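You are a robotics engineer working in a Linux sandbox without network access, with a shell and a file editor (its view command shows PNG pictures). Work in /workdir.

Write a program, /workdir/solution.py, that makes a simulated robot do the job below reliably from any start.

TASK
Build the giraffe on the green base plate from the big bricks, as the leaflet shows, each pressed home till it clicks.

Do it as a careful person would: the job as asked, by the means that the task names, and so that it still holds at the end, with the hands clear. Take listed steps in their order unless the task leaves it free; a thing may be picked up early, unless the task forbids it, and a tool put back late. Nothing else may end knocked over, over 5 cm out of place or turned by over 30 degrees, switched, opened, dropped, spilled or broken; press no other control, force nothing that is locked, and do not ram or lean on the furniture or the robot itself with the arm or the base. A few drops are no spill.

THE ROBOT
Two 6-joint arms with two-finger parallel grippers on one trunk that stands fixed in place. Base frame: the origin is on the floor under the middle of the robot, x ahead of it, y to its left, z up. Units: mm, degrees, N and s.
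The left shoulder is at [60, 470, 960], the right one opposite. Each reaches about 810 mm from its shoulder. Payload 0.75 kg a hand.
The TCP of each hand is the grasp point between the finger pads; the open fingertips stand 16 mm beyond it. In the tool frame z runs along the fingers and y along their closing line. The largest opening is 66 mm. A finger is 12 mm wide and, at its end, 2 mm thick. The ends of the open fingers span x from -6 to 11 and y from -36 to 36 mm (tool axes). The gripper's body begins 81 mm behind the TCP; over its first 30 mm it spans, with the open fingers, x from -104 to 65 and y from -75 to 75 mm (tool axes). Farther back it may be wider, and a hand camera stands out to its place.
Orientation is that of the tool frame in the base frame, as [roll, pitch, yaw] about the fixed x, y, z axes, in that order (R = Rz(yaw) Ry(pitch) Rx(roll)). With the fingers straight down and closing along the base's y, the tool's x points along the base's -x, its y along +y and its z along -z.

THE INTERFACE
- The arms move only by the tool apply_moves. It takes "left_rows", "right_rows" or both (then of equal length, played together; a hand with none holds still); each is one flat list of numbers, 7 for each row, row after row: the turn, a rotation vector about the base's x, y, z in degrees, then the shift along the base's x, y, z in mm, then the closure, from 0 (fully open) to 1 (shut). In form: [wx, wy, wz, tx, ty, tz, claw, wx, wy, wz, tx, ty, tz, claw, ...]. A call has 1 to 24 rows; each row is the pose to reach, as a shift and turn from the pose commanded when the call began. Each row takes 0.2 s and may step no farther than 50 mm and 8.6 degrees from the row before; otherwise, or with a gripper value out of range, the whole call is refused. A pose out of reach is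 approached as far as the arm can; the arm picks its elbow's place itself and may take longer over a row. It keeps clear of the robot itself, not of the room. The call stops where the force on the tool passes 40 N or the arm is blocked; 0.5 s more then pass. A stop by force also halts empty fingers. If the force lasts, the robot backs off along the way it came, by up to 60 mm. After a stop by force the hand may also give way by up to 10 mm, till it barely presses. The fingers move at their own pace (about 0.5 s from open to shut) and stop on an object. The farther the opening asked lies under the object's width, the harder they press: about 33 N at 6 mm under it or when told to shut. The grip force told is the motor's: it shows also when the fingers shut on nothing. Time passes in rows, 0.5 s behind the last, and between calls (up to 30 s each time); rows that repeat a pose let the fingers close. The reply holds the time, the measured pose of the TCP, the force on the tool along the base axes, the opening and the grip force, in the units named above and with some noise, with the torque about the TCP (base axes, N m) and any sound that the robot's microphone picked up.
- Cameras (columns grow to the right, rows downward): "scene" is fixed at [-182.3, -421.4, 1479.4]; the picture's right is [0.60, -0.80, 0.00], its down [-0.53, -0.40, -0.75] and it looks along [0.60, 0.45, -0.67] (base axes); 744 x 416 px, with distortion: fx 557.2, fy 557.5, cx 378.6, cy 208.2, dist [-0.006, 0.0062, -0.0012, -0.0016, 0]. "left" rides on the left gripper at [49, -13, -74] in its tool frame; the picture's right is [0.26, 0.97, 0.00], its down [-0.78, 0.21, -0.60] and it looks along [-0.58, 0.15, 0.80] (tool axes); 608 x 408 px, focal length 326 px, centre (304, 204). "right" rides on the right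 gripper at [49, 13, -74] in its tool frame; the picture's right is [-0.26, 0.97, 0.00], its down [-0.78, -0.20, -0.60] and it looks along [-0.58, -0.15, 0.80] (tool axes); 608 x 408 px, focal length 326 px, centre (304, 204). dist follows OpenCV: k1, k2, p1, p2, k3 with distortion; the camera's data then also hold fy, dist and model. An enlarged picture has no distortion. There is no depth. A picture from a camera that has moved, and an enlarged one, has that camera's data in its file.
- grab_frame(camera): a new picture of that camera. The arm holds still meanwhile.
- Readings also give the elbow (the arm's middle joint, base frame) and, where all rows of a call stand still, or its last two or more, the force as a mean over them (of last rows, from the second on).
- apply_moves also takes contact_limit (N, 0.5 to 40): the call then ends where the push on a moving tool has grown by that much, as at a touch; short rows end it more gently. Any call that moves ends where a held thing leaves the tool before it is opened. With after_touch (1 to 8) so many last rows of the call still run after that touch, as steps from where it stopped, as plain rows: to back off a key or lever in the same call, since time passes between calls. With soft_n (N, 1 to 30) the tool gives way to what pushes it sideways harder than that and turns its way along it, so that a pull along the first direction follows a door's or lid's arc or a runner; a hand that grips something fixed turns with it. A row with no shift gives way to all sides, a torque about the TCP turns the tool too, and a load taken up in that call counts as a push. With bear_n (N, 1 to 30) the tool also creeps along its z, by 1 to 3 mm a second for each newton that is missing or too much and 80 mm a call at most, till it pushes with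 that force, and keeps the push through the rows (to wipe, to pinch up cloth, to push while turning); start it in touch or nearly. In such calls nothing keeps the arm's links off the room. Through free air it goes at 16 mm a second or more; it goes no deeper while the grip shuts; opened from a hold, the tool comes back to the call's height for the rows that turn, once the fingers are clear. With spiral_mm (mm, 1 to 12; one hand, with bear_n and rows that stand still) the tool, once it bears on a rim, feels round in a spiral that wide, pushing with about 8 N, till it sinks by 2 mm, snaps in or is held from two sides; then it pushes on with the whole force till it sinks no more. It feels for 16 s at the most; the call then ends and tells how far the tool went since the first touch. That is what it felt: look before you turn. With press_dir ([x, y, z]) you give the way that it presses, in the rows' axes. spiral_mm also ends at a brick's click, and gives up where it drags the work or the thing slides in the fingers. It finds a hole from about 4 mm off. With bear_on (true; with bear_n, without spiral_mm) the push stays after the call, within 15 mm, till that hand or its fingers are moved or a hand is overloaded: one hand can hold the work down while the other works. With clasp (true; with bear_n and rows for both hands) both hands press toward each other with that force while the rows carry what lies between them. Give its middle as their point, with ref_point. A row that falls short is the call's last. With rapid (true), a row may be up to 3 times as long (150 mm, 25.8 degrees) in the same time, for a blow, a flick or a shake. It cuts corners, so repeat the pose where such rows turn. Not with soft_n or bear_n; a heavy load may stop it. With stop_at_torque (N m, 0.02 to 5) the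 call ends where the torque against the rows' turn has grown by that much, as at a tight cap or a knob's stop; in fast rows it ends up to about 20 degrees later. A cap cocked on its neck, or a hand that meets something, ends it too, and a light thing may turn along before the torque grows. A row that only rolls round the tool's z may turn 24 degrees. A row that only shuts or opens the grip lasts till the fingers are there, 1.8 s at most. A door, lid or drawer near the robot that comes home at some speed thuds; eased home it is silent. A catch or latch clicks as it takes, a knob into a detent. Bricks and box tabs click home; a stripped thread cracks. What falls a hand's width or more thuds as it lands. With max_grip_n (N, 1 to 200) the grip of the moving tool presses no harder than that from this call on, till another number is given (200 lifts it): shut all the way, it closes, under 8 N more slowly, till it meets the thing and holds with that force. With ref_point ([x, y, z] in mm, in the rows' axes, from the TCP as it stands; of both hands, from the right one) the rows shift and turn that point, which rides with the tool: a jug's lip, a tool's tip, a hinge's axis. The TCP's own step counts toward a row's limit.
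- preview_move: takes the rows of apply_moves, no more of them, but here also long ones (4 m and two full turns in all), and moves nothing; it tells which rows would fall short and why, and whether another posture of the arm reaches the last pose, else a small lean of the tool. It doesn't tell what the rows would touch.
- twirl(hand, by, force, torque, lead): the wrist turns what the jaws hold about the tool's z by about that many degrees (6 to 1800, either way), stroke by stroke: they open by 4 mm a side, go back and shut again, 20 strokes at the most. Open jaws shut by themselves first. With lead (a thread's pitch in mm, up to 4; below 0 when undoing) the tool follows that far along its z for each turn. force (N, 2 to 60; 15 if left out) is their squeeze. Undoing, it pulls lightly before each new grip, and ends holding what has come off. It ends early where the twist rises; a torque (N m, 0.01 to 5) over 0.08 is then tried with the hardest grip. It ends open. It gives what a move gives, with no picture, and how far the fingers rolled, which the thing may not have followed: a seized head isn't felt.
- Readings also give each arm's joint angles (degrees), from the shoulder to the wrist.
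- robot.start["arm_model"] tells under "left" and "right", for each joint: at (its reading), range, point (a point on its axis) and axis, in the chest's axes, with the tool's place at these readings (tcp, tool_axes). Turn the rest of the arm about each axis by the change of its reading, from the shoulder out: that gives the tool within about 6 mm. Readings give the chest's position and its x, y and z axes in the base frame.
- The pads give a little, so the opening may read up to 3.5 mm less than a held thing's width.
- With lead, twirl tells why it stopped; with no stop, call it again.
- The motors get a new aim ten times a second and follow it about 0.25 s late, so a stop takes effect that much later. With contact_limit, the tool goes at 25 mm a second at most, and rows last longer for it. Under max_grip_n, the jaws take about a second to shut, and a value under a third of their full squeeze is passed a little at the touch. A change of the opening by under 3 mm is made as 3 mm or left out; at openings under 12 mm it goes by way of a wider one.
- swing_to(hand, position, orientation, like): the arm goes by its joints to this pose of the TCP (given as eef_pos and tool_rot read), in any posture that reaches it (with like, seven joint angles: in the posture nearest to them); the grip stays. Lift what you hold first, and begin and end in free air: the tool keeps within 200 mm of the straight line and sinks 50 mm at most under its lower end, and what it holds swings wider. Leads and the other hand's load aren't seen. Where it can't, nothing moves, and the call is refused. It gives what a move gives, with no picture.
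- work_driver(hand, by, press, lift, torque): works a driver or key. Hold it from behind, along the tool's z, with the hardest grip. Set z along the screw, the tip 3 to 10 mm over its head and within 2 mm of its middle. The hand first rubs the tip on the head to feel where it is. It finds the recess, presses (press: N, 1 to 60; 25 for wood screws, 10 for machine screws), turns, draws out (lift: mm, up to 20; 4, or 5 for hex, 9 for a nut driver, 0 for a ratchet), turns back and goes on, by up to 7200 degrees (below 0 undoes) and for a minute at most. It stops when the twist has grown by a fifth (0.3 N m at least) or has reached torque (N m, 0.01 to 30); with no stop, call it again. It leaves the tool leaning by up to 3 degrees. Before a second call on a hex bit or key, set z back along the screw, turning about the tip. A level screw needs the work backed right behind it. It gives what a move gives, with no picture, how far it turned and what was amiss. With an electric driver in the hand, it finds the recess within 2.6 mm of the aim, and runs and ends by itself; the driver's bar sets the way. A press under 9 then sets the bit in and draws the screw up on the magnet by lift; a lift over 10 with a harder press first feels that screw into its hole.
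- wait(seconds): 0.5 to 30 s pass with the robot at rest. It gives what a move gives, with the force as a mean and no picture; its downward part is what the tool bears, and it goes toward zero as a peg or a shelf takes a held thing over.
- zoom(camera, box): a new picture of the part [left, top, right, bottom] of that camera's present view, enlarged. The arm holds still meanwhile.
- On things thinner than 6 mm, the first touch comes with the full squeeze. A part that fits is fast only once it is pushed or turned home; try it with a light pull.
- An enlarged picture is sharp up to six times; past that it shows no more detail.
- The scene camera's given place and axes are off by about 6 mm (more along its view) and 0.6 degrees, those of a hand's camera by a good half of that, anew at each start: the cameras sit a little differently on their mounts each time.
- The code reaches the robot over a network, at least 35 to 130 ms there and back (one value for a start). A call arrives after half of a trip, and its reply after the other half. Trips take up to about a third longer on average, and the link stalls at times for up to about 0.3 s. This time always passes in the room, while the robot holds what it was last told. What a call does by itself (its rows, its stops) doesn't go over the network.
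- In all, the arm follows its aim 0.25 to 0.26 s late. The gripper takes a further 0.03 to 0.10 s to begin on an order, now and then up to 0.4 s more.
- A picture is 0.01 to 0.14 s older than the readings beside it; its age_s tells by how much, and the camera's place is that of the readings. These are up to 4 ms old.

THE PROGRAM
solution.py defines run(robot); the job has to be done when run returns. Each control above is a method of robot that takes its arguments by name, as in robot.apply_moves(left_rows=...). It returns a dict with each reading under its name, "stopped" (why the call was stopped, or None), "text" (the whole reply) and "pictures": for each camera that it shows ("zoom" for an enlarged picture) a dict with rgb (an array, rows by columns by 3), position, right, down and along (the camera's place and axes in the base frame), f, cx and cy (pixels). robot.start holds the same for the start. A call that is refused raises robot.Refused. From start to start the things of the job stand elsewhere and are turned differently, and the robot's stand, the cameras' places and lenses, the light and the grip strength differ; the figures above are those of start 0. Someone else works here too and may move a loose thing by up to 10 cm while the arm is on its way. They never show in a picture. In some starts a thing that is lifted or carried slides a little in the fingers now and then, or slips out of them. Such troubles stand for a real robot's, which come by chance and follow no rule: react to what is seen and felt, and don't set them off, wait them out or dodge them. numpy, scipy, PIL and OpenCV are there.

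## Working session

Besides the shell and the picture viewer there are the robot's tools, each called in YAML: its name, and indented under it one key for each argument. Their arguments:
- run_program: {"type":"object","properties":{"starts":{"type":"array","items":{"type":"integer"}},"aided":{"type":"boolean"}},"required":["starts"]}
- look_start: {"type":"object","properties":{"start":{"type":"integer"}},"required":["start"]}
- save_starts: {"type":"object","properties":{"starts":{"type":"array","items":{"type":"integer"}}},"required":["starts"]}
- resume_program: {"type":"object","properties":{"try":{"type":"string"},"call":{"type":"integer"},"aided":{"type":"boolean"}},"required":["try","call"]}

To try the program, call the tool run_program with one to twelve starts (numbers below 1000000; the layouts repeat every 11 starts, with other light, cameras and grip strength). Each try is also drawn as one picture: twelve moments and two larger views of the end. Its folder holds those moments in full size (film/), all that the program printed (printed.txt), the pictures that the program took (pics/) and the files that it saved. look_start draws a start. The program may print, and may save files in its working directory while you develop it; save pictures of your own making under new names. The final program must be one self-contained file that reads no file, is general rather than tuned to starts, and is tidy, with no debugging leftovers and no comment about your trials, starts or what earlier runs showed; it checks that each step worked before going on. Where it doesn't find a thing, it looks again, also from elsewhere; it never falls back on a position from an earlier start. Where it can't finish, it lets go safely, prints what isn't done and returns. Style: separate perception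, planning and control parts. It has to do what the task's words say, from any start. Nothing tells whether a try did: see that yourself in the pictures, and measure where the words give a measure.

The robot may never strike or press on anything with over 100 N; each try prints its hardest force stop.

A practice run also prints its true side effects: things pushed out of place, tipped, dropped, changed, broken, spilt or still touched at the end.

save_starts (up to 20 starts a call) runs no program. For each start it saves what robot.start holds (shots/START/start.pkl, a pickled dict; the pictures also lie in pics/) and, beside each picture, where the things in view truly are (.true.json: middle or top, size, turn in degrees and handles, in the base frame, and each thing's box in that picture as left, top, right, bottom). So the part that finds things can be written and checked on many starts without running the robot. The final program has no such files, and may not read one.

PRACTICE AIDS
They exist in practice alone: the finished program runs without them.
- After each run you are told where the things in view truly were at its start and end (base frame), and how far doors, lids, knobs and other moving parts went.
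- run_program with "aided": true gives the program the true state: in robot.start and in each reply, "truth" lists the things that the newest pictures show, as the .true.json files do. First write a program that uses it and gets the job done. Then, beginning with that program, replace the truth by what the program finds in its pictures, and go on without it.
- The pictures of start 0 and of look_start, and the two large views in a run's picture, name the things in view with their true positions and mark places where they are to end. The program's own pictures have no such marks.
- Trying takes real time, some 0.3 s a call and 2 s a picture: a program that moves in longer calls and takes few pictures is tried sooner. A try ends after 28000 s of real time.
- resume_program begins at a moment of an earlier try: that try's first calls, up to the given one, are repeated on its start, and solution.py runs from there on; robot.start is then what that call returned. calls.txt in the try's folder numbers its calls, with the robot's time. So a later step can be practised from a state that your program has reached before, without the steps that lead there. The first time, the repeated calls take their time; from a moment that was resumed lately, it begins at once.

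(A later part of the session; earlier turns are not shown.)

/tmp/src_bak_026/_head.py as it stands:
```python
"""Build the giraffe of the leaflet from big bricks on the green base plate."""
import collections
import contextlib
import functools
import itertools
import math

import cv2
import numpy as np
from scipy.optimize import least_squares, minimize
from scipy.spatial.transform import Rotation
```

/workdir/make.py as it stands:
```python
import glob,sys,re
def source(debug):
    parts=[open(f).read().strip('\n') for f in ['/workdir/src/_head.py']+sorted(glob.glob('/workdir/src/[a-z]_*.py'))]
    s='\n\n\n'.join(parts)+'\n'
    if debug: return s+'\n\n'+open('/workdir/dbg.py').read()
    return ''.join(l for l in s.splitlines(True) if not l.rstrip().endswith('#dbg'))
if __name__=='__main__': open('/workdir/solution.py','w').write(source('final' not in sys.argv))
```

```bash
cd /workdir && python make.py final && python lint.py; wc -l solution.py; md5sum solution.py; head -40 solution.py; ls runs | tail -5
```

```text
lines 2242 longest 124 over 130: []
['            print(f"Step {self.done + 1}: {mishap}.")', '        print("The giraffe is built.")', '        print(f"Not finished: {reason}. Still to be put on: {left}.")']
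2242 solution.py
94d4de16587b2599f5455ccb6195f4a7  solution.py
"""Build the giraffe of the leaflet from big bricks on the green base plate.

Perception  View, Model, Map, Site, Eye, Scout: the parts are found in the hand cameras' pictures and kept in a map.
Planning    Chain, Planner: which hand takes what, how, and by which way.
Control     Link, Arm, Hands: moves that allow for the soft joints, and the skills of picking, placing and pressing.
Job         works through the leaflet and checks each step before it goes on.
"""
import collections
import contextlib
import functools
import itertools
import math

import cv2
import numpy as np
from scipy.spatial.transform import Rotation


# ---------------------------------------------------------------- geometry

def frame(R=None, p=None):
    T = np.eye(4)
    if R is not None:
        T[:3, :3] = R
    if p is not None:
        T[:3, 3] = p
    return T


def inverse(T):
    return frame(T[:3, :3].T, -T[:3, :3].T @ T[:3, 3])


def rotation(vector):
    return Rotation.from_rotvec(vector, degrees=True).as_matrix()


def rotvec(R):
    return Rotation.from_matrix(R).as_rotvec(degrees=True)

027_start33
028_start35
029_start33
029_start34
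029_start44
```

run_program:
  starts: [100,101,102,103,104,105,106,107,108,109,110]
  aided: false

```text
start 100: the program ran to its end; ended at 668 s after 480 calls; force stops 0; side effects: none; picture: runs/030_start100/film.png
truly, at the start (base frame, mm): green base plate middle [294.0, 68.0, 735.0], turned 32.0 degrees; brown two-by-two brick middle [479.0, 140.0, 742.0], turned -58.0 degrees; yellow two-by-two brick middle [463.0, -109.0, 742.0], turned 77.0 degrees; yellow two-by-two brick middle [402.0, 213.0, 742.0], turned -99.0 degrees; yellow two-by-six brick middle [461.0, 239.0, 742.0], turned 84.0 degrees; orange two-by-two sloped brick middle [440.0, 8.0, 742.0], turned -69.0 degrees; orange two-by-two brick middle [413.0, 138.0, 742.0], turned -101.0 degrees; yellow two-by-two brick middle [494.0, -204.0, 742.0], turned 111.0 degrees; orange two-by-two brick middle [525.0, -120.0, 742.0], turned 76.0 degrees; yellow two-by-three brick middle [525.0, -37.0, 742.0], turned 108.0 degrees; brown two-by-two building plate middle [398.0, 277.0, 735.0], turned 55.0 degrees; electric cross screwdriver middle [368.0, 389.0, 889.0], turned 0.0 degrees; way bar (green end pushed in: it drives in; red: o middle [368.0, 384.0, 838.0], slid to 5.0 (shut -5.0, open 5.0); electric cross screwdriver shaft middle [367.0, 390.0, 785.0], turned to -0.0 degrees (shut 0.0, open 360.0); tool block middle [410.0, 390.0, 765.0], turned 0.0 degrees
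truly, at the end (base frame, mm): green base plate middle [288.0, 79.0, 735.0], turned 32.0 degrees; brown two-by-two brick middle [260.0, 62.0, 748.0], turned -148.0 degrees; brown two-by-two brick middle [315.0, 96.0, 748.0], turned -148.0 degrees; yellow two-by-two brick middle [315.0, 96.0, 767.0], turned 32.0 degrees; yellow two-by-two brick middle [260.0, 62.0, 767.0], turned 122.0 degrees; yellow two-by-six brick middle [288.0, 79.0, 787.0], turned -148.0 degrees; orange two-by-two sloped brick middle [260.0, 62.0, 806.0], turned -148.0 degrees; orange two-by-two brick middle [315.0, 96.0, 806.0], turned -58.0 degrees; yellow two-by-two brick middle [315.0, 96.0, 825.0], turned 32.0 degrees; orange two-by-two brick middle [315.0, 96.0, 844.0], turned 32.0 degrees; yellow two-by-three brick middle [322.0, 100.0, 863.0], turned -148.0 degrees; brown two-by-two building plate middle [315.0, 96.0, 876.0], turned -148.0 degrees; electric cross screwdriver middle [368.0, 389.0, 889.0], turned 0.0 degrees; cross screwdriver middle [451.0, 390.0, 831.0], turned 0.0 degrees; tool block middle [410.0, 390.0, 765.0], turned 0.0 degrees; pivot pin middle [445.0, 485.0, 754.0], turned -90.0 degrees
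truly, parts that move: way bar (green end pushed in: it drives in; red: o slides from -5 (shut) to 5 (open) mm: 5 at the start, 5 to 5 on the way, 5 at the end; electric cross screwdriver shaft turns from 0 (shut) to 360 (open) degrees: -0 at the start, -0 to -0 on the way, -0 at the end
The giraffe is built.

start 101: the program ran to its end; ended at 788 s after 549 calls; force stops 0; side effects: none; picture: runs/030_start101/film.png
truly, at the start (base frame, mm): green base plate middle [406.0, 101.0, 735.0], turned 126.0 degrees; brown two-by-two brick middle [453.0, 344.0, 742.0], turned -89.0 degrees; brown two-by-two brick middle [387.0, -23.0, 742.0], turned -51.0 degrees; yellow two-by-two brick middle [556.0, -47.0, 742.0], turned 111.0 degrees; yellow two-by-two brick middle [563.0, 134.0, 742.0], turned -88.0 degrees; yellow two-by-six brick middle [547.0, 280.0, 742.0], turned 118.0 degrees; orange two-by-two sloped brick middle [408.0, -85.0, 742.0], turned -82.0 degrees; orange two-by-two brick middle [366.0, 246.0, 742.0], turned -70.0 degrees; yellow two-by-two brick middle [572.0, -114.0, 742.0], turned 66.0 degrees; orange two-by-two brick middle [424.0, -138.0, 742.0], turned 75.0 degrees; yellow two-by-three brick middle [533.0, 17.0, 742.0], turned 45.0 degrees; brown two-by-two building plate middle [459.0, 242.0, 735.0], turned 119.0 degrees; electric cross screwdriver middle [418.0, 439.0, 889.0], turned 0.0 degrees; way bar (green end pushed in: it drives in; red: o middle [418.0, 434.0, 838.0], slid to 5.0 (shut -5.0, open 5.0); cross screwdriver middle [501.0, 440.0, 831.0], turned 0.0 degrees; electric cross screwdriver shaft middle [418.0, 440.0, 785.0], turned to -0.0 degrees (shut 0.0, open 360.0)
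truly, at the end (base frame, mm): green base plate middle [400.0, 110.0, 735.0], turned 126.0 degrees; brown two-by-two brick middle [381.0, 136.0, 748.0], turned -54.0 degrees; brown two-by-two brick middle [418.0, 84.0, 748.0], turned -144.0 degrees; yellow two-by-two brick middle [418.0, 84.0, 767.0], turned 126.0 degrees; yellow two-by-two brick middle [381.0, 136.0, 767.0], turned -144.0 degrees; yellow two-by-six brick middle [400.0, 110.0, 787.0], turned -55.0 degrees; orange two-by-two sloped brick middle [381.0, 136.0, 806.0], turned 125.0 degrees; orange two-by-two brick middle [418.0, 84.0, 806.0], turned -145.0 degrees; yellow two-by-two brick middle [418.0, 84.0, 825.0], turned 35.0 degrees; orange two-by-two brick middle [418.0, 84.0, 844.0], turned -55.0 degrees; yellow two-by-three brick middle [423.0, 77.0, 863.0], turned 125.0 degrees; brown two-by-two building plate middle [418.0, 84.0, 876.0], turned 35.0 degrees; electric cross screwdriver middle [418.0, 439.0, 889.0], turned 0.0 degrees; way bar (green end pushed in: it drives in; red: o middle [418.0, 434.0, 838.0], slid to 5.0 (shut -5.0, open 5.0); cross screwdriver middle [501.0, 440.0, 831.0], turned 0.0 degrees; tool block middle [460.0, 440.0, 765.0], turned 0.0 degrees
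truly, parts that move: way bar (green end pushed in: it drives in; red: o slides from -5 (shut) to 5 (open) mm: 5 at the start, 5 to 5 on the way, 5 at the end; electric cross screwdriver shaft turns from 0 (shut) to 360 (open) degrees: -0 at the start, -0 to -0 on the way, -0 at the end
The giraffe is built.

start 102: the program ran to its end; ended at 789 s after 586 calls; force stops 0; side effects: none; picture: runs/030_start102/film.png
truly, at the start (base frame, mm): green base plate middle [423.0, 33.0, 735.0], turned 77.0 degrees; brown two-by-two brick middle [466.0, 295.0, 742.0], turned -69.0 degrees; brown two-by-two brick middle [317.0, -20.0, 742.0], turned -89.0 degrees; yellow two-by-two brick middle [557.0, -88.0, 742.0], turned 98.0 degrees; yellow two-by-two brick middle [547.0, 129.0, 742.0], turned -88.0 degrees; yellow two-by-six brick middle [536.0, 244.0, 742.0], turned 79.0 degrees; orange two-by-two sloped brick middle [324.0, -85.0, 742.0], turned -90.0 degrees; orange two-by-two brick middle [399.0, 150.0, 742.0], turned -110.0 degrees; yellow two-by-two brick middle [585.0, -146.0, 742.0], turned 120.0 degrees; orange two-by-two brick middle [484.0, -185.0, 742.0], turned 112.0 degrees; yellow two-by-three brick middle [551.0, 42.0, 742.0], turned -82.0 degrees; brown two-by-two building plate middle [474.0, 213.0, 735.0], turned 120.0 degrees; electric cross screwdriver middle [418.0, 389.0, 889.0], turned 0.0 degrees; way bar (green end pushed in: it drives in; red: o middle [418.0, 384.0, 838.0], slid to 5.0 (shut -5.0, open 5.0); cross screwdriver middle [501.0, 390.0, 831.0], turned 0.0 degrees; electric cross screwdriver shaft middle [417.0, 390.0, 785.0], turned to -0.0 degrees (shut 0.0, open 360.0)
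truly, at the end (base frame, mm): green base plate middle [411.0, 29.0, 735.0], turned 80.0 degrees; brown two-by-two brick middle [417.0, 61.0, 748.0], turned -10.0 degrees; brown two-by-two brick middle [406.0, -2.0, 748.0], turned -10.0 degrees; yellow two-by-two brick middle [406.0, -2.0, 767.0], turned 170.0 degrees; yellow two-by-two brick middle [417.0, 61.0, 767.0], turned -100.0 degrees; yellow two-by-six brick middle [411.0, 29.0, 786.0], turned 80.0 degrees; orange two-by-two sloped brick middle [406.0, -2.0, 806.0], turned -100.0 degrees; orange two-by-two brick middle [417.0, 61.0, 806.0], turned 170.0 degrees; yellow two-by-two brick middle [417.0, 61.0, 825.0], turned 170.0 degrees; orange two-by-two brick middle [417.0, 61.0, 844.0], turned -10.0 degrees; yellow two-by-three brick middle [418.0, 69.0, 863.0], turned 79.0 degrees; brown two-by-two building plate middle [417.0, 61.0, 876.0], turned -11.0 degrees; electric cross screwdriver middle [418.0, 389.0, 889.0], turned 0.0 degrees; way bar (green end pushed in: it drives in; red: o middle [418.0, 384.0, 838.0], slid to 5.0 (shut -5.0, open 5.0); cross screwdriver middle [501.0, 390.0, 831.0], turned 0.0 degrees; electric cross screwdriver shaft middle [417.0, 390.0, 785.0], turned to -0.0 degrees (shut 0.0, open 360.0)
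truly, parts that move: way bar (green end pushed in: it drives in; red: o slides from -5 (shut) to 5 (open) mm: 5 at the start, 5 to 5 on the way, 5 at the end; electric cross screwdriver shaft turns from 0 (shut) to 360 (open) degrees: -0 at the start, -0 to -0 on the way, -0 at the end
The giraffe is built.

start 103: the program ran to its end; ended at 735 s after 553 calls; force stops 0; side effects: none; picture: runs/030_start103/film.png
truly, at the start (base frame, mm): green base plate middle [440.0, 114.0, 735.0], turned -80.0 degrees; brown two-by-two brick middle [513.0, 342.0, 742.0], turned -114.0 degrees; brown two-by-two brick middle [318.0, 50.0, 742.0], turned -109.0 degrees; yellow two-by-two brick middle [546.0, -10.0, 742.0], turned 79.0 degrees; yellow two-by-two brick middle [376.0, 232.0, 742.0], turned -72.0 degrees; yellow two-by-six brick middle [562.0, 234.0, 742.0], turned 103.0 degrees; orange two-by-two sloped brick middle [445.0, -46.0, 742.0], turned -72.0 degrees; orange two-by-two brick middle [490.0, 219.0, 742.0], turned -99.0 degrees; yellow two-by-two brick middle [509.0, -108.0, 742.0], turned 83.0 degrees; orange two-by-two brick middle [558.0, 57.0, 742.0], turned 109.0 degrees; yellow two-by-three brick middle [288.0, 151.0, 742.0], turned 4.0 degrees; brown two-by-two building plate middle [288.0, 289.0, 735.0], turned 102.0 degrees; electric cross screwdriver middle [418.0, 489.0, 889.0], turned 0.0 degrees; way bar (green end pushed in: it drives in; red: o middle [418.0, 484.0, 838.0], slid to 5.0 (shut -5.0, open 5.0); cross screwdriver middle [501.0, 490.0, 831.0], turned 0.0 degrees; electric cross screwdriver shaft middle [418.0, 490.0, 785.0], turned to -0.0 degrees (shut 0.0, open 360.0)
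truly, at the end (base frame, mm): green base plate middle [438.0, 119.0, 735.0], turned -80.0 degrees; brown two-by-two brick middle [432.0, 150.0, 748.0], turned -80.0 degrees; brown two-by-two brick middle [443.0, 87.0, 748.0], turned 100.0 degrees; yellow two-by-two brick middle [443.0, 87.0, 825.0], turned 10.0 degrees; yellow two-by-two brick middle [432.0, 150.0, 767.0], turned -170.0 degrees; yellow two-by-six brick middle [438.0, 119.0, 786.0], turned -80.0 degrees; orange two-by-two sloped brick middle [432.0, 150.0, 806.0], turned 100.0 degrees; orange two-by-two brick middle [443.0, 87.0, 806.0], turned -170.0 degrees; yellow two-by-two brick middle [443.0, 87.0, 767.0], turned -170.0 degrees; orange two-by-two brick middle [443.0, 87.0, 844.0], turned -170.0 degrees; yellow two-by-three brick middle [445.0, 79.0, 863.0], turned -80.0 degrees; brown two-by-two building plate middle [443.0, 87.0, 876.0], turned 10.0 degrees; electric cross screwdriver middle [418.0, 489.0, 889.0], turned 0.0 degrees; way bar (green end pushed in: it drives in; red: o middle [418.0, 484.0, 838.0], slid to 5.0 (shut -5.0, open 5.0); cross screwdriver middle [501.0, 490.0, 831.0], turned 0.0 degrees; electric cross screwdriver shaft middle [418.0, 490.0, 785.0], turned to -0.0 degrees (shut 0.0, open 360.0)
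truly, parts that move: way bar (green end pushed in: it drives in; red: o slides from -5 (shut) to 5 (open) mm: 5 at the start, 5 to 5 on the way, 5 at the end; electric cross screwdriver shaft turns from 0 (shut) to 360 (open) degrees: -0 at the start, -0 to -0 on the way, -0 at the end
The giraffe is built.

start 104: the program ran to its end; ended at 706 s after 552 calls; force stops 0; side effects: none; picture: runs/030_start104/film.png
truly, at the start (base frame, mm): green base plate middle [520.0, -41.0, 735.0], turned -43.0 degrees; brown two-by-two brick middle [531.0, 232.0, 742.0], turned -52.0 degrees; brown two-by-two brick middle [385.0, -59.0, 742.0], turned -57.0 degrees; yellow two-by-two brick middle [560.0, -156.0, 742.0], turned 98.0 degrees; yellow two-by-two brick middle [498.0, 97.0, 742.0], turned -59.0 degrees; yellow two-by-six brick middle [576.0, 128.0, 742.0], turned 96.0 degrees; orange two-by-two sloped brick middle [502.0, -174.0, 742.0], turned -97.0 degrees; orange two-by-two brick middle [355.0, 7.0, 742.0], turned -53.0 degrees; yellow two-by-two brick middle [559.0, -248.0, 742.0], turned 87.0 degrees; orange two-by-two brick middle [444.0, -161.0, 742.0], turned 82.0 degrees; yellow two-by-three brick middle [360.0, -199.0, 742.0], turned 78.0 degrees; brown two-by-two building plate middle [435.0, 172.0, 735.0], turned 111.0 degrees; electric cross screwdriver middle [468.0, 339.0, 889.0], turned 0.0 degrees; way bar (green end pushed in: it drives in; red: o middle [468.0, 334.0, 838.0], slid to 5.0 (shut -5.0, open 5.0); electric cross screwdriver shaft middle [468.0, 340.0, 785.0], turned to -0.0 degrees (shut 0.0, open 360.0); cross screwdriver middle [551.0, 340.0, 831.0], turned 0.0 degrees
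truly, at the end (base frame, mm): green base plate middle [428.0, -50.0, 735.0], turned -44.0 degrees; brown two-by-two brick middle [451.0, -72.0, 748.0], turned 46.0 degrees; brown two-by-two brick middle [405.0, -28.0, 748.0], turned -44.0 degrees; yellow two-by-two brick middle [451.0, -72.0, 767.0], turned -44.0 degrees; yellow two-by-two brick middle [451.0, -72.0, 825.0], turned -43.0 degrees; yellow two-by-six brick middle [428.0, -50.0, 787.0], turned 136.0 degrees; orange two-by-two sloped brick middle [405.0, -28.0, 806.0], turned 136.0 degrees; orange two-by-two brick middle [451.0, -72.0, 806.0], turned -44.0 degrees; yellow two-by-two brick middle [405.0, -28.0, 767.0], turned 46.0 degrees; orange two-by-two brick middle [451.0, -72.0, 844.0], turned -134.0 degrees; yellow two-by-three brick middle [457.0, -78.0, 863.0], turned -44.0 degrees; brown two-by-two building plate middle [451.0, -72.0, 876.0], turned 136.0 degrees; electric cross screwdriver middle [468.0, 339.0, 889.0], turned 0.0 degrees; way bar (green end pushed in: it drives in; red: o middle [468.0, 334.0, 838.0], slid to 5.0 (shut -5.0, open 5.0); cross screwdriver middle [551.0, 340.0, 831.0], turned 0.0 degrees; electric cross screwdriver shaft middle [468.0, 340.0, 785.0], turned to -0.0 degrees (shut 0.0, open 360.0)
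truly, parts that move: way bar (green end pushed in: it drives in; red: o slides from -5 (shut) to 5 (open) mm: 5 at the start, 5 to 5 on the way, 5 at the end; electric cross screwdriver shaft turns from 0 (shut) to 360 (open) degrees: -0 at the start, -0 to -0 on the way, -0 at the end
The giraffe is built.

start 105: the program ran to its end; ended at 700 s after 520 calls; force stops 0; side effects: none; picture: runs/030_start105/film.png
truly, at the start (base frame, mm): green base plate middle [402.0, 198.0, 735.0], turned -175.0 degrees; brown two-by-two brick middle [526.0, 53.0, 742.0], turned -84.0 degrees; yellow two-by-two brick middle [452.0, 108.0, 742.0], turned 83.0 degrees; yellow two-by-two brick middle [584.0, 195.0, 742.0], turned -89.0 degrees; yellow two-by-six brick middle [513.0, 249.0, 742.0], turned 82.0 degrees; orange two-by-two sloped brick middle [444.0, 20.0, 742.0], turned -126.0 degrees; orange two-by-two brick middle [291.0, 216.0, 742.0], turned -84.0 degrees; yellow two-by-two brick middle [389.0, -86.0, 742.0], turned 117.0 degrees; orange two-by-two brick middle [539.0, -33.0, 742.0], turned 73.0 degrees; yellow two-by-three brick middle [368.0, 112.0, 742.0], turned -2.0 degrees; brown two-by-two building plate middle [507.0, 359.0, 735.0], turned 98.0 degrees; electric cross screwdriver middle [418.0, 489.0, 889.0], turned 0.0 degrees; way bar (green end pushed in: it drives in; red: o middle [418.0, 484.0, 838.0], slid to 5.0 (shut -5.0, open 5.0); cross screwdriver middle [501.0, 490.0, 831.0], turned 0.0 degrees; electric cross screwdriver shaft middle [418.0, 490.0, 785.0], turned to -0.0 degrees (shut 0.0, open 360.0); tool block middle [460.0, 490.0, 765.0], turned 0.0 degrees
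truly, at the end (base frame, mm): green base plate middle [397.0, 206.0, 735.0], turned -174.0 degrees; brown two-by-two brick middle [365.0, 203.0, 748.0], turned 6.0 degrees; brown two-by-two brick middle [429.0, 209.0, 748.0], turned -84.0 degrees; yellow two-by-two brick middle [365.0, 203.0, 767.0], turned 6.0 degrees; yellow two-by-two brick middle [429.0, 209.0, 767.0], turned -84.0 degrees; yellow two-by-six brick middle [397.0, 206.0, 787.0], turned 6.0 degrees; orange two-by-two sloped brick middle [365.0, 203.0, 806.0], turned -174.0 degrees; orange two-by-two brick middle [429.0, 209.0, 806.0], turned -84.0 degrees; yellow two-by-two brick middle [429.0, 209.0, 825.0], turned 96.0 degrees; orange two-by-two brick middle [429.0, 209.0, 844.0], turned 96.0 degrees; yellow two-by-three brick middle [436.0, 210.0, 863.0], turned -174.0 degrees; brown two-by-two building plate middle [428.0, 209.0, 876.0], turned -84.0 degrees; electric cross screwdriver middle [418.0, 489.0, 889.0], turned 0.0 degrees; way bar (green end pushed in: it drives in; red: o middle [418.0, 484.0, 838.0], slid to 5.0 (shut -5.0, open 5.0); cross screwdriver middle [501.0, 490.0, 831.0], turned 0.0 degrees; electric cross screwdriver shaft middle [418.0, 490.0, 785.0], turned to -0.0 degrees (shut 0.0, open 360.0)
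truly, parts that move: way bar (green end pushed in: it drives in; red: o slides from -5 (shut) to 5 (open) mm: 5 at the start, 5 to 5 on the way, 5 at the end; electric cross screwdriver shaft turns from 0 (shut) to 360 (open) degrees: -0 at the start, -0 to -0 on the way, -0 at the end
The giraffe is built.

start 106: the program ran to its end; ended at 702 s after 491 calls; force stops 0; side effects: none; picture: runs/030_start106/film.png
truly, at the start (base frame, mm): green base plate middle [459.0, 70.0, 735.0], turned 60.0 degrees; brown two-by-two brick middle [461.0, 321.0, 742.0], turned -91.0 degrees; brown two-by-two brick middle [357.0, -83.0, 742.0], turned -88.0 degrees; yellow two-by-two brick middle [541.0, -52.0, 742.0], turned 89.0 degrees; yellow two-by-two brick middle [481.0, 222.0, 742.0], turned -110.0 degrees; yellow two-by-six brick middle [548.0, 250.0, 742.0], turned 88.0 degrees; orange two-by-two sloped brick middle [431.0, -62.0, 742.0], turned -120.0 degrees; orange two-by-two brick middle [303.0, 206.0, 742.0], turned -102.0 degrees; yellow two-by-two brick middle [536.0, -114.0, 742.0], turned 77.0 degrees; orange two-by-two brick middle [351.0, 6.0, 742.0], turned 108.0 degrees; yellow two-by-three brick middle [308.0, 130.0, 742.0], turned -28.0 degrees; brown two-by-two building plate middle [343.0, 310.0, 735.0], turned 83.0 degrees; electric cross screwdriver middle [418.0, 439.0, 889.0], turned 0.0 degrees; way bar (green end pushed in: it drives in; red: o middle [418.0, 434.0, 838.0], slid to 5.0 (shut -5.0, open 5.0)
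truly, at the end (base frame, mm): green base plate middle [456.0, 75.0, 735.0], turned 60.0 degrees; brown two-by-two brick middle [441.0, 47.0, 748.0], turned -30.0 degrees; yellow two-by-two brick middle [441.0, 47.0, 767.0], turned 150.0 degrees; yellow two-by-six brick middle [456.0, 75.0, 787.0], turned 60.0 degrees; orange two-by-two sloped brick middle [441.0, 47.0, 806.0], turned -120.0 degrees; yellow two-by-three brick middle [476.0, 109.0, 863.0], turned 60.0 degrees; brown two-by-two building plate middle [473.0, 102.0, 876.0], turned 60.0 degrees; electric cross screwdriver middle [418.0, 439.0, 889.0], turned 0.0 degrees; way bar (green end pushed in: it drives in; red: o middle [418.0, 434.0, 838.0], slid to 5.0 (shut -5.0, open 5.0); cross screwdriver middle [501.0, 440.0, 831.0], turned 0.0 degrees; tool block middle [460.0, 440.0, 765.0], turned 0.0 degrees; fittings block middle [470.0, 535.0, 742.0], turned -90.0 degrees; pivot pin middle [495.0, 535.0, 754.0], turned -90.0 degrees; pivot pin middle [545.0, 535.0, 754.0], turned -90.0 degrees
truly, parts that move: way bar (green end pushed in: it drives in; red: o slides from -5 (shut) to 5 (open) mm: 5 at the start, 5 to 5 on the way, 5 at the end; electric cross screwdriver shaft turns from 0 (shut) to 360 (open) degrees: -0 at the start, -0 to -0 on the way, -0 at the end
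The giraffe is built.

start 107: the program ran to its end; ended at 750 s after 554 calls; force stops 0; side effects: none; picture: runs/030_start107/film.png
truly, at the start (base frame, mm): green base plate middle [450.0, 157.0, 735.0], turned -30.0 degrees; brown two-by-two brick middle [453.0, 394.0, 742.0], turned -88.0 degrees; brown two-by-two brick middle [371.0, 46.0, 742.0], turned -101.0 degrees; yellow two-by-two brick middle [622.0, 70.0, 742.0], turned 70.0 degrees; yellow two-by-two brick middle [452.0, 287.0, 742.0], turned -90.0 degrees; yellow two-by-six brick middle [538.0, 341.0, 742.0], turned 56.0 degrees; orange two-by-two sloped brick middle [579.0, 126.0, 742.0], turned -96.0 degrees; orange two-by-two brick middle [332.0, 268.0, 742.0], turned -66.0 degrees; yellow two-by-two brick middle [522.0, -58.0, 742.0], turned 72.0 degrees; orange two-by-two brick middle [458.0, -99.0, 742.0], turned 81.0 degrees; yellow two-by-three brick middle [641.0, -46.0, 742.0], turned 162.0 degrees; brown two-by-two building plate middle [376.0, 397.0, 735.0], turned 105.0 degrees; electric cross screwdriver middle [418.0, 489.0, 889.0], turned 0.0 degrees; way bar (green end pushed in: it drives in; red: o middle [418.0, 484.0, 838.0], slid to 5.0 (shut -5.0, open 5.0); cross screwdriver middle [501.0, 490.0, 831.0], turned 0.0 degrees; electric cross screwdriver shaft middle [418.0, 490.0, 785.0], turned to -0.0 degrees (shut 0.0, open 360.0)
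truly, at the end (base frame, mm): green base plate middle [436.0, 164.0, 735.0], turned -31.0 degrees; brown two-by-two brick middle [408.0, 180.0, 748.0], turned -31.0 degrees; brown two-by-two brick middle [463.0, 147.0, 748.0], turned -121.0 degrees; yellow two-by-two brick middle [463.0, 147.0, 767.0], turned 59.0 degrees; yellow two-by-two brick middle [408.0, 180.0, 767.0], turned 149.0 degrees; yellow two-by-six brick middle [436.0, 164.0, 787.0], turned 149.0 degrees; orange two-by-two sloped brick middle [408.0, 180.0, 806.0], turned 149.0 degrees; orange two-by-two brick middle [463.0, 147.0, 806.0], turned -121.0 degrees; yellow two-by-two brick middle [464.0, 148.0, 825.0], turned 59.0 degrees; orange two-by-two brick middle [464.0, 148.0, 844.0], turned -31.0 degrees; yellow two-by-three brick middle [471.0, 144.0, 863.0], turned -31.0 degrees; brown two-by-two building plate middle [464.0, 148.0, 876.0], turned 149.0 degrees; electric cross screwdriver middle [418.0, 489.0, 889.0], turned 0.0 degrees; way bar (green end pushed in: it drives in; red: o middle [418.0, 484.0, 838.0], slid to 5.0 (shut -5.0, open 5.0); cross screwdriver middle [501.0, 490.0, 831.0], turned 0.0 degrees; electric cross screwdriver shaft middle [418.0, 490.0, 785.0], turned to -0.0 degrees (shut 0.0, open 360.0)
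truly, parts that move: way bar (green end pushed in: it drives in; red: o slides from -5 (shut) to 5 (open) mm: 5 at the start, 5 to 5 on the way, 5 at the end; electric cross screwdriver shaft turns from 0 (shut) to 360 (open) degrees: -0 at the start, -0 to -0 on the way, -0 at the end
The giraffe is built.

start 108: the program ran to its end; ended at 741 s after 529 calls; force stops 0; side effects: none; picture: runs/030_start108/film.png
truly, at the start (base frame, mm): green base plate middle [457.0, 28.0, 735.0], turned -111.0 degrees; brown two-by-two brick middle [443.0, 253.0, 742.0], turned -58.0 degrees; brown two-by-two brick middle [324.0, -45.0, 742.0], turned -89.0 degrees; yellow two-by-two brick middle [485.0, -102.0, 742.0], turned 69.0 degrees; yellow two-by-two brick middle [330.0, 112.0, 742.0], turned -65.0 degrees; yellow two-by-six brick middle [539.0, 185.0, 742.0], turned 119.0 degrees; orange two-by-two sloped brick middle [433.0, -96.0, 742.0], turned -90.0 degrees; orange two-by-two brick middle [255.0, 103.0, 742.0], turned -73.0 degrees; yellow two-by-two brick middle [574.0, -54.0, 742.0], turned 59.0 degrees; orange two-by-two brick middle [391.0, -158.0, 742.0], turned 117.0 degrees; yellow two-by-three brick middle [562.0, -130.0, 742.0], turned 47.0 degrees; brown two-by-two building plate middle [362.0, 193.0, 735.0], turned 117.0 degrees; electric cross screwdriver middle [368.0, 389.0, 889.0], turned 0.0 degrees; way bar (green end pushed in: it drives in; red: o middle [368.0, 384.0, 838.0], slid to 5.0 (shut -5.0, open 5.0); cross screwdriver middle [451.0, 390.0, 831.0], turned 0.0 degrees; electric cross screwdriver shaft middle [368.0, 390.0, 785.0], turned to -0.0 degrees (shut 0.0, open 360.0)
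truly, at the end (base frame, mm): green base plate middle [426.0, 58.0, 735.0], turned -111.0 degrees; brown two-by-two brick middle [414.0, 28.0, 748.0], turned -21.0 degrees; brown two-by-two brick middle [437.0, 88.0, 748.0], turned 159.0 degrees; yellow two-by-two brick middle [437.0, 88.0, 767.0], turned 69.0 degrees; yellow two-by-two brick middle [414.0, 28.0, 767.0], turned -111.0 degrees; yellow two-by-six brick middle [426.0, 58.0, 787.0], turned -111.0 degrees; orange two-by-two sloped brick middle [414.0, 28.0, 806.0], turned -111.0 degrees; orange two-by-two brick middle [437.0, 88.0, 806.0], turned 159.0 degrees; yellow two-by-two brick middle [437.0, 88.0, 825.0], turned 69.0 degrees; orange two-by-two brick middle [437.0, 88.0, 844.0], turned 69.0 degrees; yellow two-by-three brick middle [440.0, 96.0, 863.0], turned -111.0 degrees; brown two-by-two building plate middle [437.0, 88.0, 876.0], turned -21.0 degrees; electric cross screwdriver middle [368.0, 389.0, 889.0], turned 0.0 degrees; way bar (green end pushed in: it drives in; red: o middle [368.0, 384.0, 838.0], slid to 5.0 (shut -5.0, open 5.0); cross screwdriver middle [451.0, 390.0, 831.0], turned 0.0 degrees; tool block middle [410.0, 390.0, 765.0], turned 0.0 degrees
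truly, parts that move: way bar (green end pushed in: it drives in; red: o slides from -5 (shut) to 5 (open) mm: 5 at the start, 5 to 5 on the way, 5 at the end; electric cross screwdriver shaft turns from 0 (shut) to 360 (open) degrees: -0 at the start, -0 to -0 on the way, -0 at the end
The giraffe is built.

start 109: the program ran to its end; ended at 718 s after 486 calls; force stops 0; side effects: none; picture: runs/030_start109/film.png
truly, at the start (base frame, mm): green base plate middle [440.0, 30.0, 735.0], turned 3.0 degrees; brown two-by-two brick middle [279.0, 177.0, 742.0], turned -59.0 degrees; brown two-by-two brick middle [294.0, -55.0, 742.0], turned -95.0 degrees; yellow two-by-two brick middle [511.0, -70.0, 742.0], turned 90.0 degrees; yellow two-by-two brick middle [439.0, 163.0, 742.0], turned -78.0 degrees; yellow two-by-six brick middle [530.0, 196.0, 742.0], turned 72.0 degrees; orange two-by-two sloped brick middle [422.0, -85.0, 742.0], turned -77.0 degrees; orange two-by-two brick middle [346.0, 166.0, 742.0], turned -70.0 degrees; yellow two-by-two brick middle [485.0, -195.0, 742.0], turned 80.0 degrees; orange two-by-two brick middle [346.0, -129.0, 742.0], turned 125.0 degrees; yellow two-by-three brick middle [283.0, -162.0, 742.0], turned 174.0 degrees; brown two-by-two building plate middle [413.0, 281.0, 735.0], turned 80.0 degrees; electric cross screwdriver middle [368.0, 389.0, 889.0], turned 0.0 degrees; way bar (green end pushed in: it drives in; red: o middle [368.0, 384.0, 838.0], slid to 5.0 (shut -5.0, open 5.0); cross screwdriver middle [451.0, 390.0, 831.0], turned 0.0 degrees; electric cross screwdriver shaft middle [368.0, 390.0, 785.0], turned to -0.0 degrees (shut 0.0, open 360.0)
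truly, at the end (base frame, mm): green base plate middle [423.0, 50.0, 735.0], turned 3.0 degrees; brown two-by-two brick middle [455.0, 52.0, 748.0], turned -177.0 degrees; brown two-by-two brick middle [391.0, 48.0, 748.0], turned -176.0 degrees; yellow two-by-two brick middle [455.0, 52.0, 825.0], turned 4.0 degrees; yellow two-by-two brick middle [391.0, 48.0, 767.0], turned -176.0 degrees; yellow two-by-six brick middle [423.0, 50.0, 787.0], turned -176.0 degrees; orange two-by-two sloped brick middle [391.0, 48.0, 806.0], turned -176.0 degrees; orange two-by-two brick middle [455.0, 52.0, 806.0], turned -86.0 degrees; yellow two-by-two brick middle [455.0, 52.0, 767.0], turned 3.0 degrees; orange two-by-two brick middle [455.0, 52.0, 844.0], turned 4.0 degrees; yellow two-by-three brick middle [463.0, 53.0, 863.0], turned -176.0 degrees; brown two-by-two building plate middle [455.0, 52.0, 876.0], turned 4.0 degrees; electric cross screwdriver middle [368.0, 389.0, 889.0], turned 0.0 degrees; way bar (green end pushed in: it drives in; red: o middle [368.0, 384.0, 838.0], slid to 5.0 (shut -5.0, open 5.0); cross screwdriver middle [451.0, 390.0, 831.0], turned 0.0 degrees; electric cross screwdriver shaft middle [368.0, 390.0, 785.0], turned to -0.0 degrees (shut 0.0, open 360.0)
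truly, parts that move: way bar (green end pushed in: it drives in; red: o slides from -5 (shut) to 5 (open) mm: 5 at the start, 5 to 5 on the way, 5 at the end; electric cross screwdriver shaft turns from 0 (shut) to 360 (open) degrees: -0 at the start, -0 to -0 on the way, -0 at the end
The giraffe is built.

start 110: the program ran to its end; ended at 559 s after 437 calls; force stops 0; side effects: none; picture: runs/030_start110/film.png
truly, at the start (base frame, mm): green base plate middle [291.0, 4.0, 735.0], turned 171.0 degrees; brown two-by-two brick middle [409.0, 268.0, 742.0], turned -54.0 degrees; brown two-by-two brick middle [429.0, -48.0, 742.0], turned -115.0 degrees; yellow two-by-two brick middle [512.0, -45.0, 742.0], turned 98.0 degrees; yellow two-by-two brick middle [293.0, 111.0, 742.0], turned -122.0 degrees; yellow two-by-six brick middle [506.0, 256.0, 742.0], turned 76.0 degrees; orange two-by-two sloped brick middle [286.0, -103.0, 742.0], turned -68.0 degrees; orange two-by-two brick middle [411.0, 152.0, 742.0], turned -65.0 degrees; yellow two-by-two brick middle [491.0, -198.0, 742.0], turned 54.0 degrees; orange two-by-two brick middle [312.0, -170.0, 742.0], turned 69.0 degrees; yellow two-by-three brick middle [419.0, 31.0, 742.0], turned -167.0 degrees; brown two-by-two building plate middle [253.0, 265.0, 735.0], turned 81.0 degrees; electric cross screwdriver middle [368.0, 389.0, 889.0], turned 0.0 degrees; way bar (green end pushed in: it drives in; red: o middle [368.0, 384.0, 838.0], slid to 5.0 (shut -5.0, open 5.0); cross screwdriver middle [451.0, 390.0, 831.0], turned 0.0 degrees; electric cross screwdriver shaft middle [367.0, 390.0, 785.0], turned to -0.0 degrees (shut 0.0, open 360.0)
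truly, at the end (base frame, mm): green base plate middle [291.0, 0.0, 735.0], turned 171.0 degrees; brown two-by-two brick middle [259.0, 5.0, 748.0], turned -99.0 degrees; brown two-by-two brick middle [323.0, -5.0, 748.0], turned -9.0 degrees; yellow two-by-two brick middle [323.0, -5.0, 825.0], turned 171.0 degrees; yellow two-by-two brick middle [259.0, 5.0, 767.0], turned -99.0 degrees; yellow two-by-six brick middle [291.0, 0.0, 787.0], turned 171.0 degrees; orange two-by-two sloped brick middle [259.0, 5.0, 806.0], turned 171.0 degrees; orange two-by-two brick middle [323.0, -5.0, 806.0], turned -99.0 degrees; yellow two-by-two brick middle [323.0, -5.0, 767.0], turned -9.0 degrees; orange two-by-two brick middle [323.0, -5.0, 844.0], turned 81.0 degrees; yellow two-by-three brick middle [331.0, -6.0, 863.0], turned 171.0 degrees; brown two-by-two building plate middle [323.0, -5.0, 876.0], turned 81.0 degrees; electric cross screwdriver middle [368.0, 389.0, 889.0], turned 0.0 degrees; way bar (green end pushed in: it drives in; red: o middle [368.0, 384.0, 838.0], slid to 5.0 (shut -5.0, open 5.0); cross screwdriver middle [451.0, 390.0, 831.0], turned 0.0 degrees; electric cross screwdriver shaft middle [367.0, 390.0, 785.0], turned to -0.0 degrees (shut 0.0, open 360.0)
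truly, parts that move: way bar (green end pushed in: it drives in; red: o slides from -5 (shut) to 5 (open) mm: 5 at the start, 5 to 5 on the way, 5 at the end; electric cross screwdriver shaft turns from 0 (shut) to 360 (open) degrees: -0 at the start, -0 to -0 on the way, -0 at the end
The giraffe is built.
```

View /workdir/runs/030_start106/film.png

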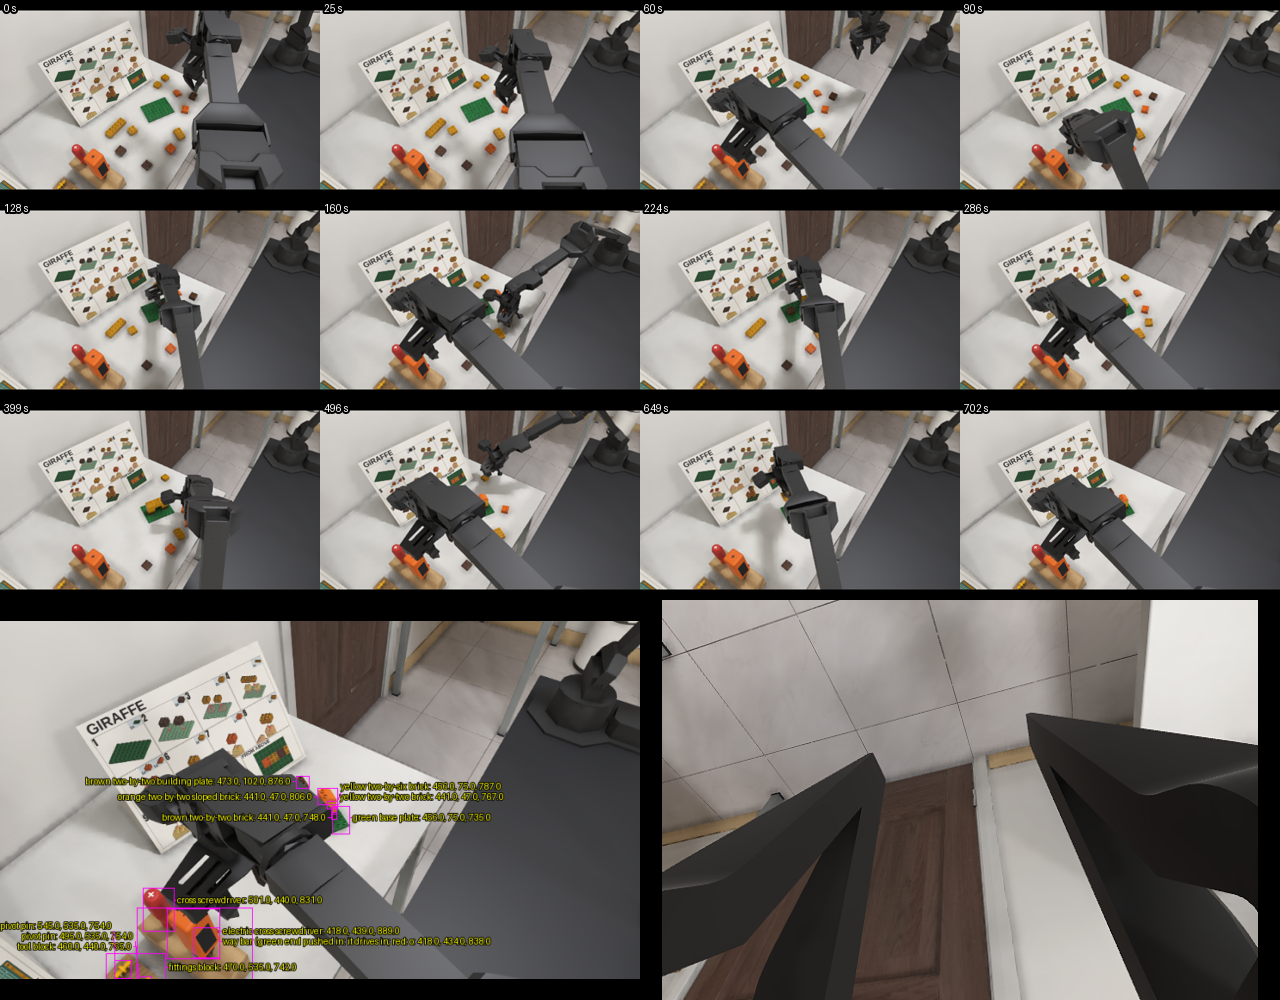

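View /workdir/runs/030_start104/film.png

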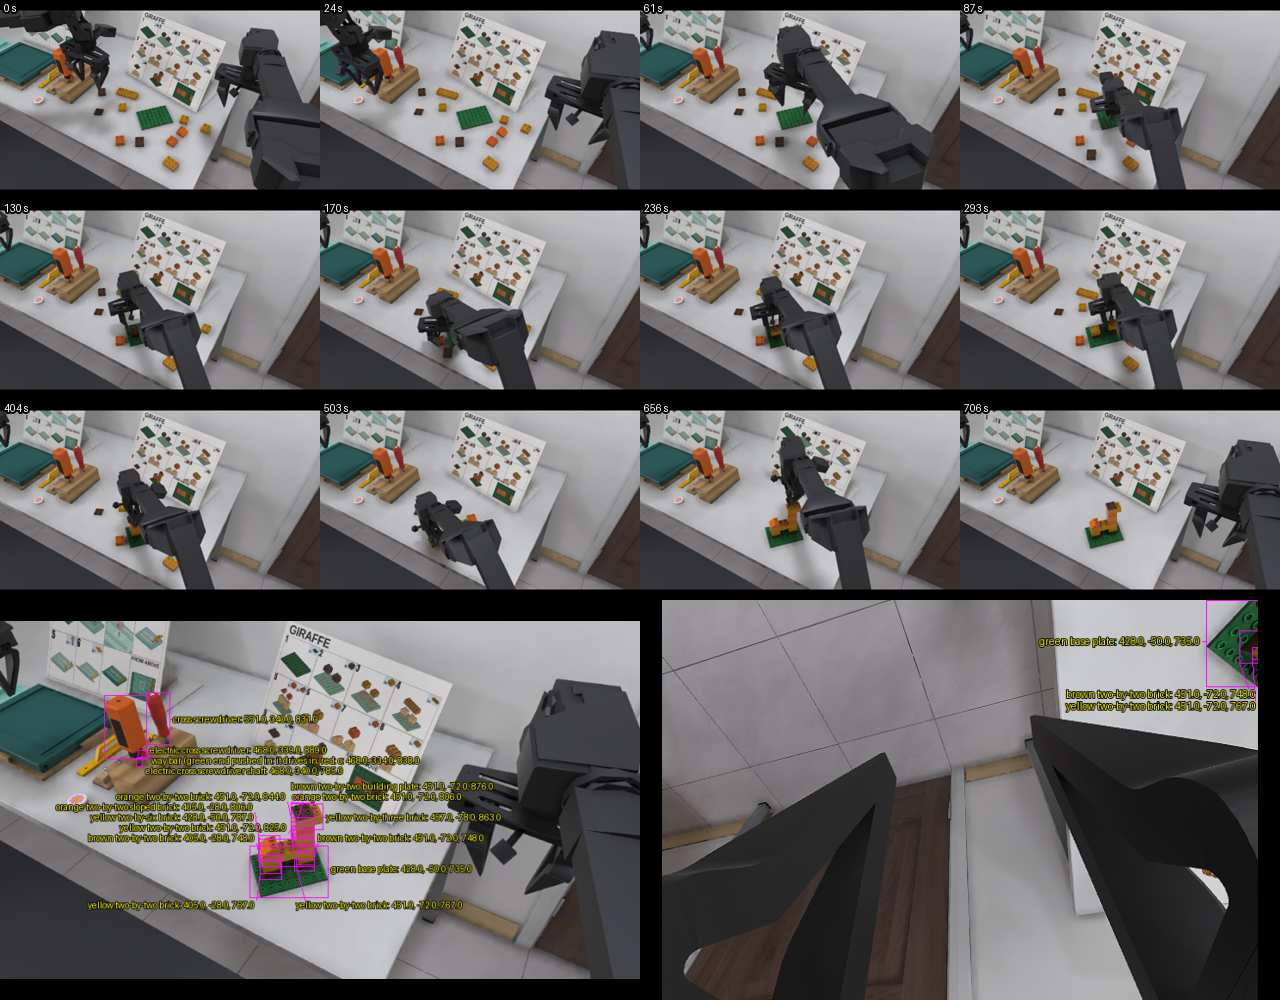

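```bash
cd /workdir && md5sum solution.py && for s in 100 101 102 103 104 105 106 107 108 109 110; do echo "== $s: $(cat runs/030_start$s/printed.txt | tr '\n' '|')"; done; ls runs/030_start104 runs/030_start104/film; head -30 runs/030_start104/calls.txt | cut -c1-220
```

```text
94d4de16587b2599f5455ccb6195f4a7  solution.py
== 100: The giraffe is built.|
== 101: The giraffe is built.|
== 102: The giraffe is built.|
== 103: The giraffe is built.|
== 104: The giraffe is built.|
== 105: The giraffe is built.|
== 106: The giraffe is built.|
== 107: The giraffe is built.|
== 108: The giraffe is built.|
== 109: The giraffe is built.|
== 110: The giraffe is built.|
runs/030_start104:
calls.txt
film
film.png
pics
printed.txt
solution.py

runs/030_start104/film:
00_0s.png
01_24s.png
02_61s.png
03_87s.png
04_130s.png
05_170s.png
06_236s.png
07_293s.png
08_404s.png
09_503s.png
10_656s.png
11_706s.png
1 0.8 s apply_moves
2 1.5 s swing_to
3 4.7 s apply_moves
4 5.5 s apply_moves
5 6.2 s swing_to
6 8.8 s apply_moves
7 12.2 s apply_moves
8 12.2 s grab_frame
9 14.8 s apply_moves
10 14.9 s grab_frame
11 18.2 s apply_moves
12 18.3 s grab_frame
13 21.7 s apply_moves
14 21.7 s grab_frame
15 24.4 s apply_moves
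16 24.4 s grab_frame
17 24.6 s zoom
18 25.2 s zoom
19 25.6 s zoom
20 28.2 s apply_moves
21 28.3 s grab_frame
22 28.4 s zoom
23 28.5 s zoom
24 28.7 s zoom
25 29.0 s zoom
26 29.4 s zoom
27 29.9 s zoom
28 30.1 s zoom
29 30.4 s zoom
30 30.8 s zoom
```

```bash
cd /workdir && ls runs/030_start106/pics | tail -24; tail -25 runs/030_start106/calls.txt; cat mont.py | head -30
```

```text
478_left.json
478_left.png
484_zoom.json
484_zoom.png
487_left.json
487_left.png
493_left.json
493_left.png
502_left.json
502_left.png
513_left.json
513_left.png
516_left.json
516_left.png
518_left.json
518_left.png
523_zoom.json
523_zoom.png
525_left.json
525_left.png
532_left.json
532_left.png
540_left.json
540_left.png
467 665.8 s grab_frame
468 668.0 s apply_moves
469 668.1 s grab_frame
470 669.7 s apply_moves
471 671.3 s apply_moves
472 672.9 s apply_moves
473 674.7 s apply_moves
474 674.9 s zoom
475 679.1 s apply_moves
476 679.3 s grab_frame
477 681.5 s apply_moves
478 682.8 s apply_moves
479 684.3 s apply_moves
480 685.5 s apply_moves
481 686.6 s apply_moves
482 686.7 s grab_frame
483 688.3 s apply_moves
484 689.4 s apply_moves
485 690.5 s apply_moves
486 691.5 s apply_moves
487 692.8 s apply_moves
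488 693.8 s apply_moves
489 695.8 s apply_moves
490 696.0 s grab_frame
491 702.2 s apply_moves
import sys
from PIL import Image, ImageDraw
def mont(fs,out,cols=2,scale=1.0):
    ims=[Image.open(f).convert('RGB') if isinstance(f,str) else Image.fromarray(f) for f in fs]
    ims=[i.resize((int(i.width*scale),int(i.height*scale)),Image.LANCZOS) if scale!=1 else i for i in ims]
    w=max(i.width for i in ims);h=max(i.height for i in ims)
    W=Image.new('RGB',(w*cols,h*((len(ims)+cols-1)//cols)))
    d=ImageDraw.Draw(W)
    for j,i in enumerate(ims):
        W.paste(i,((j%cols)*w,(j//cols)*h))
        if isinstance(fs[j],str): d.text(((j%cols)*w+3,(j//cols)*h+3),fs[j].split('/')[-1],fill=(255,0,255))
    W.save(out)
if __name__=='__main__':
    mont(sys.argv[4:],sys.argv[1],int(sys.argv[2]),float(sys.argv[3]))
```

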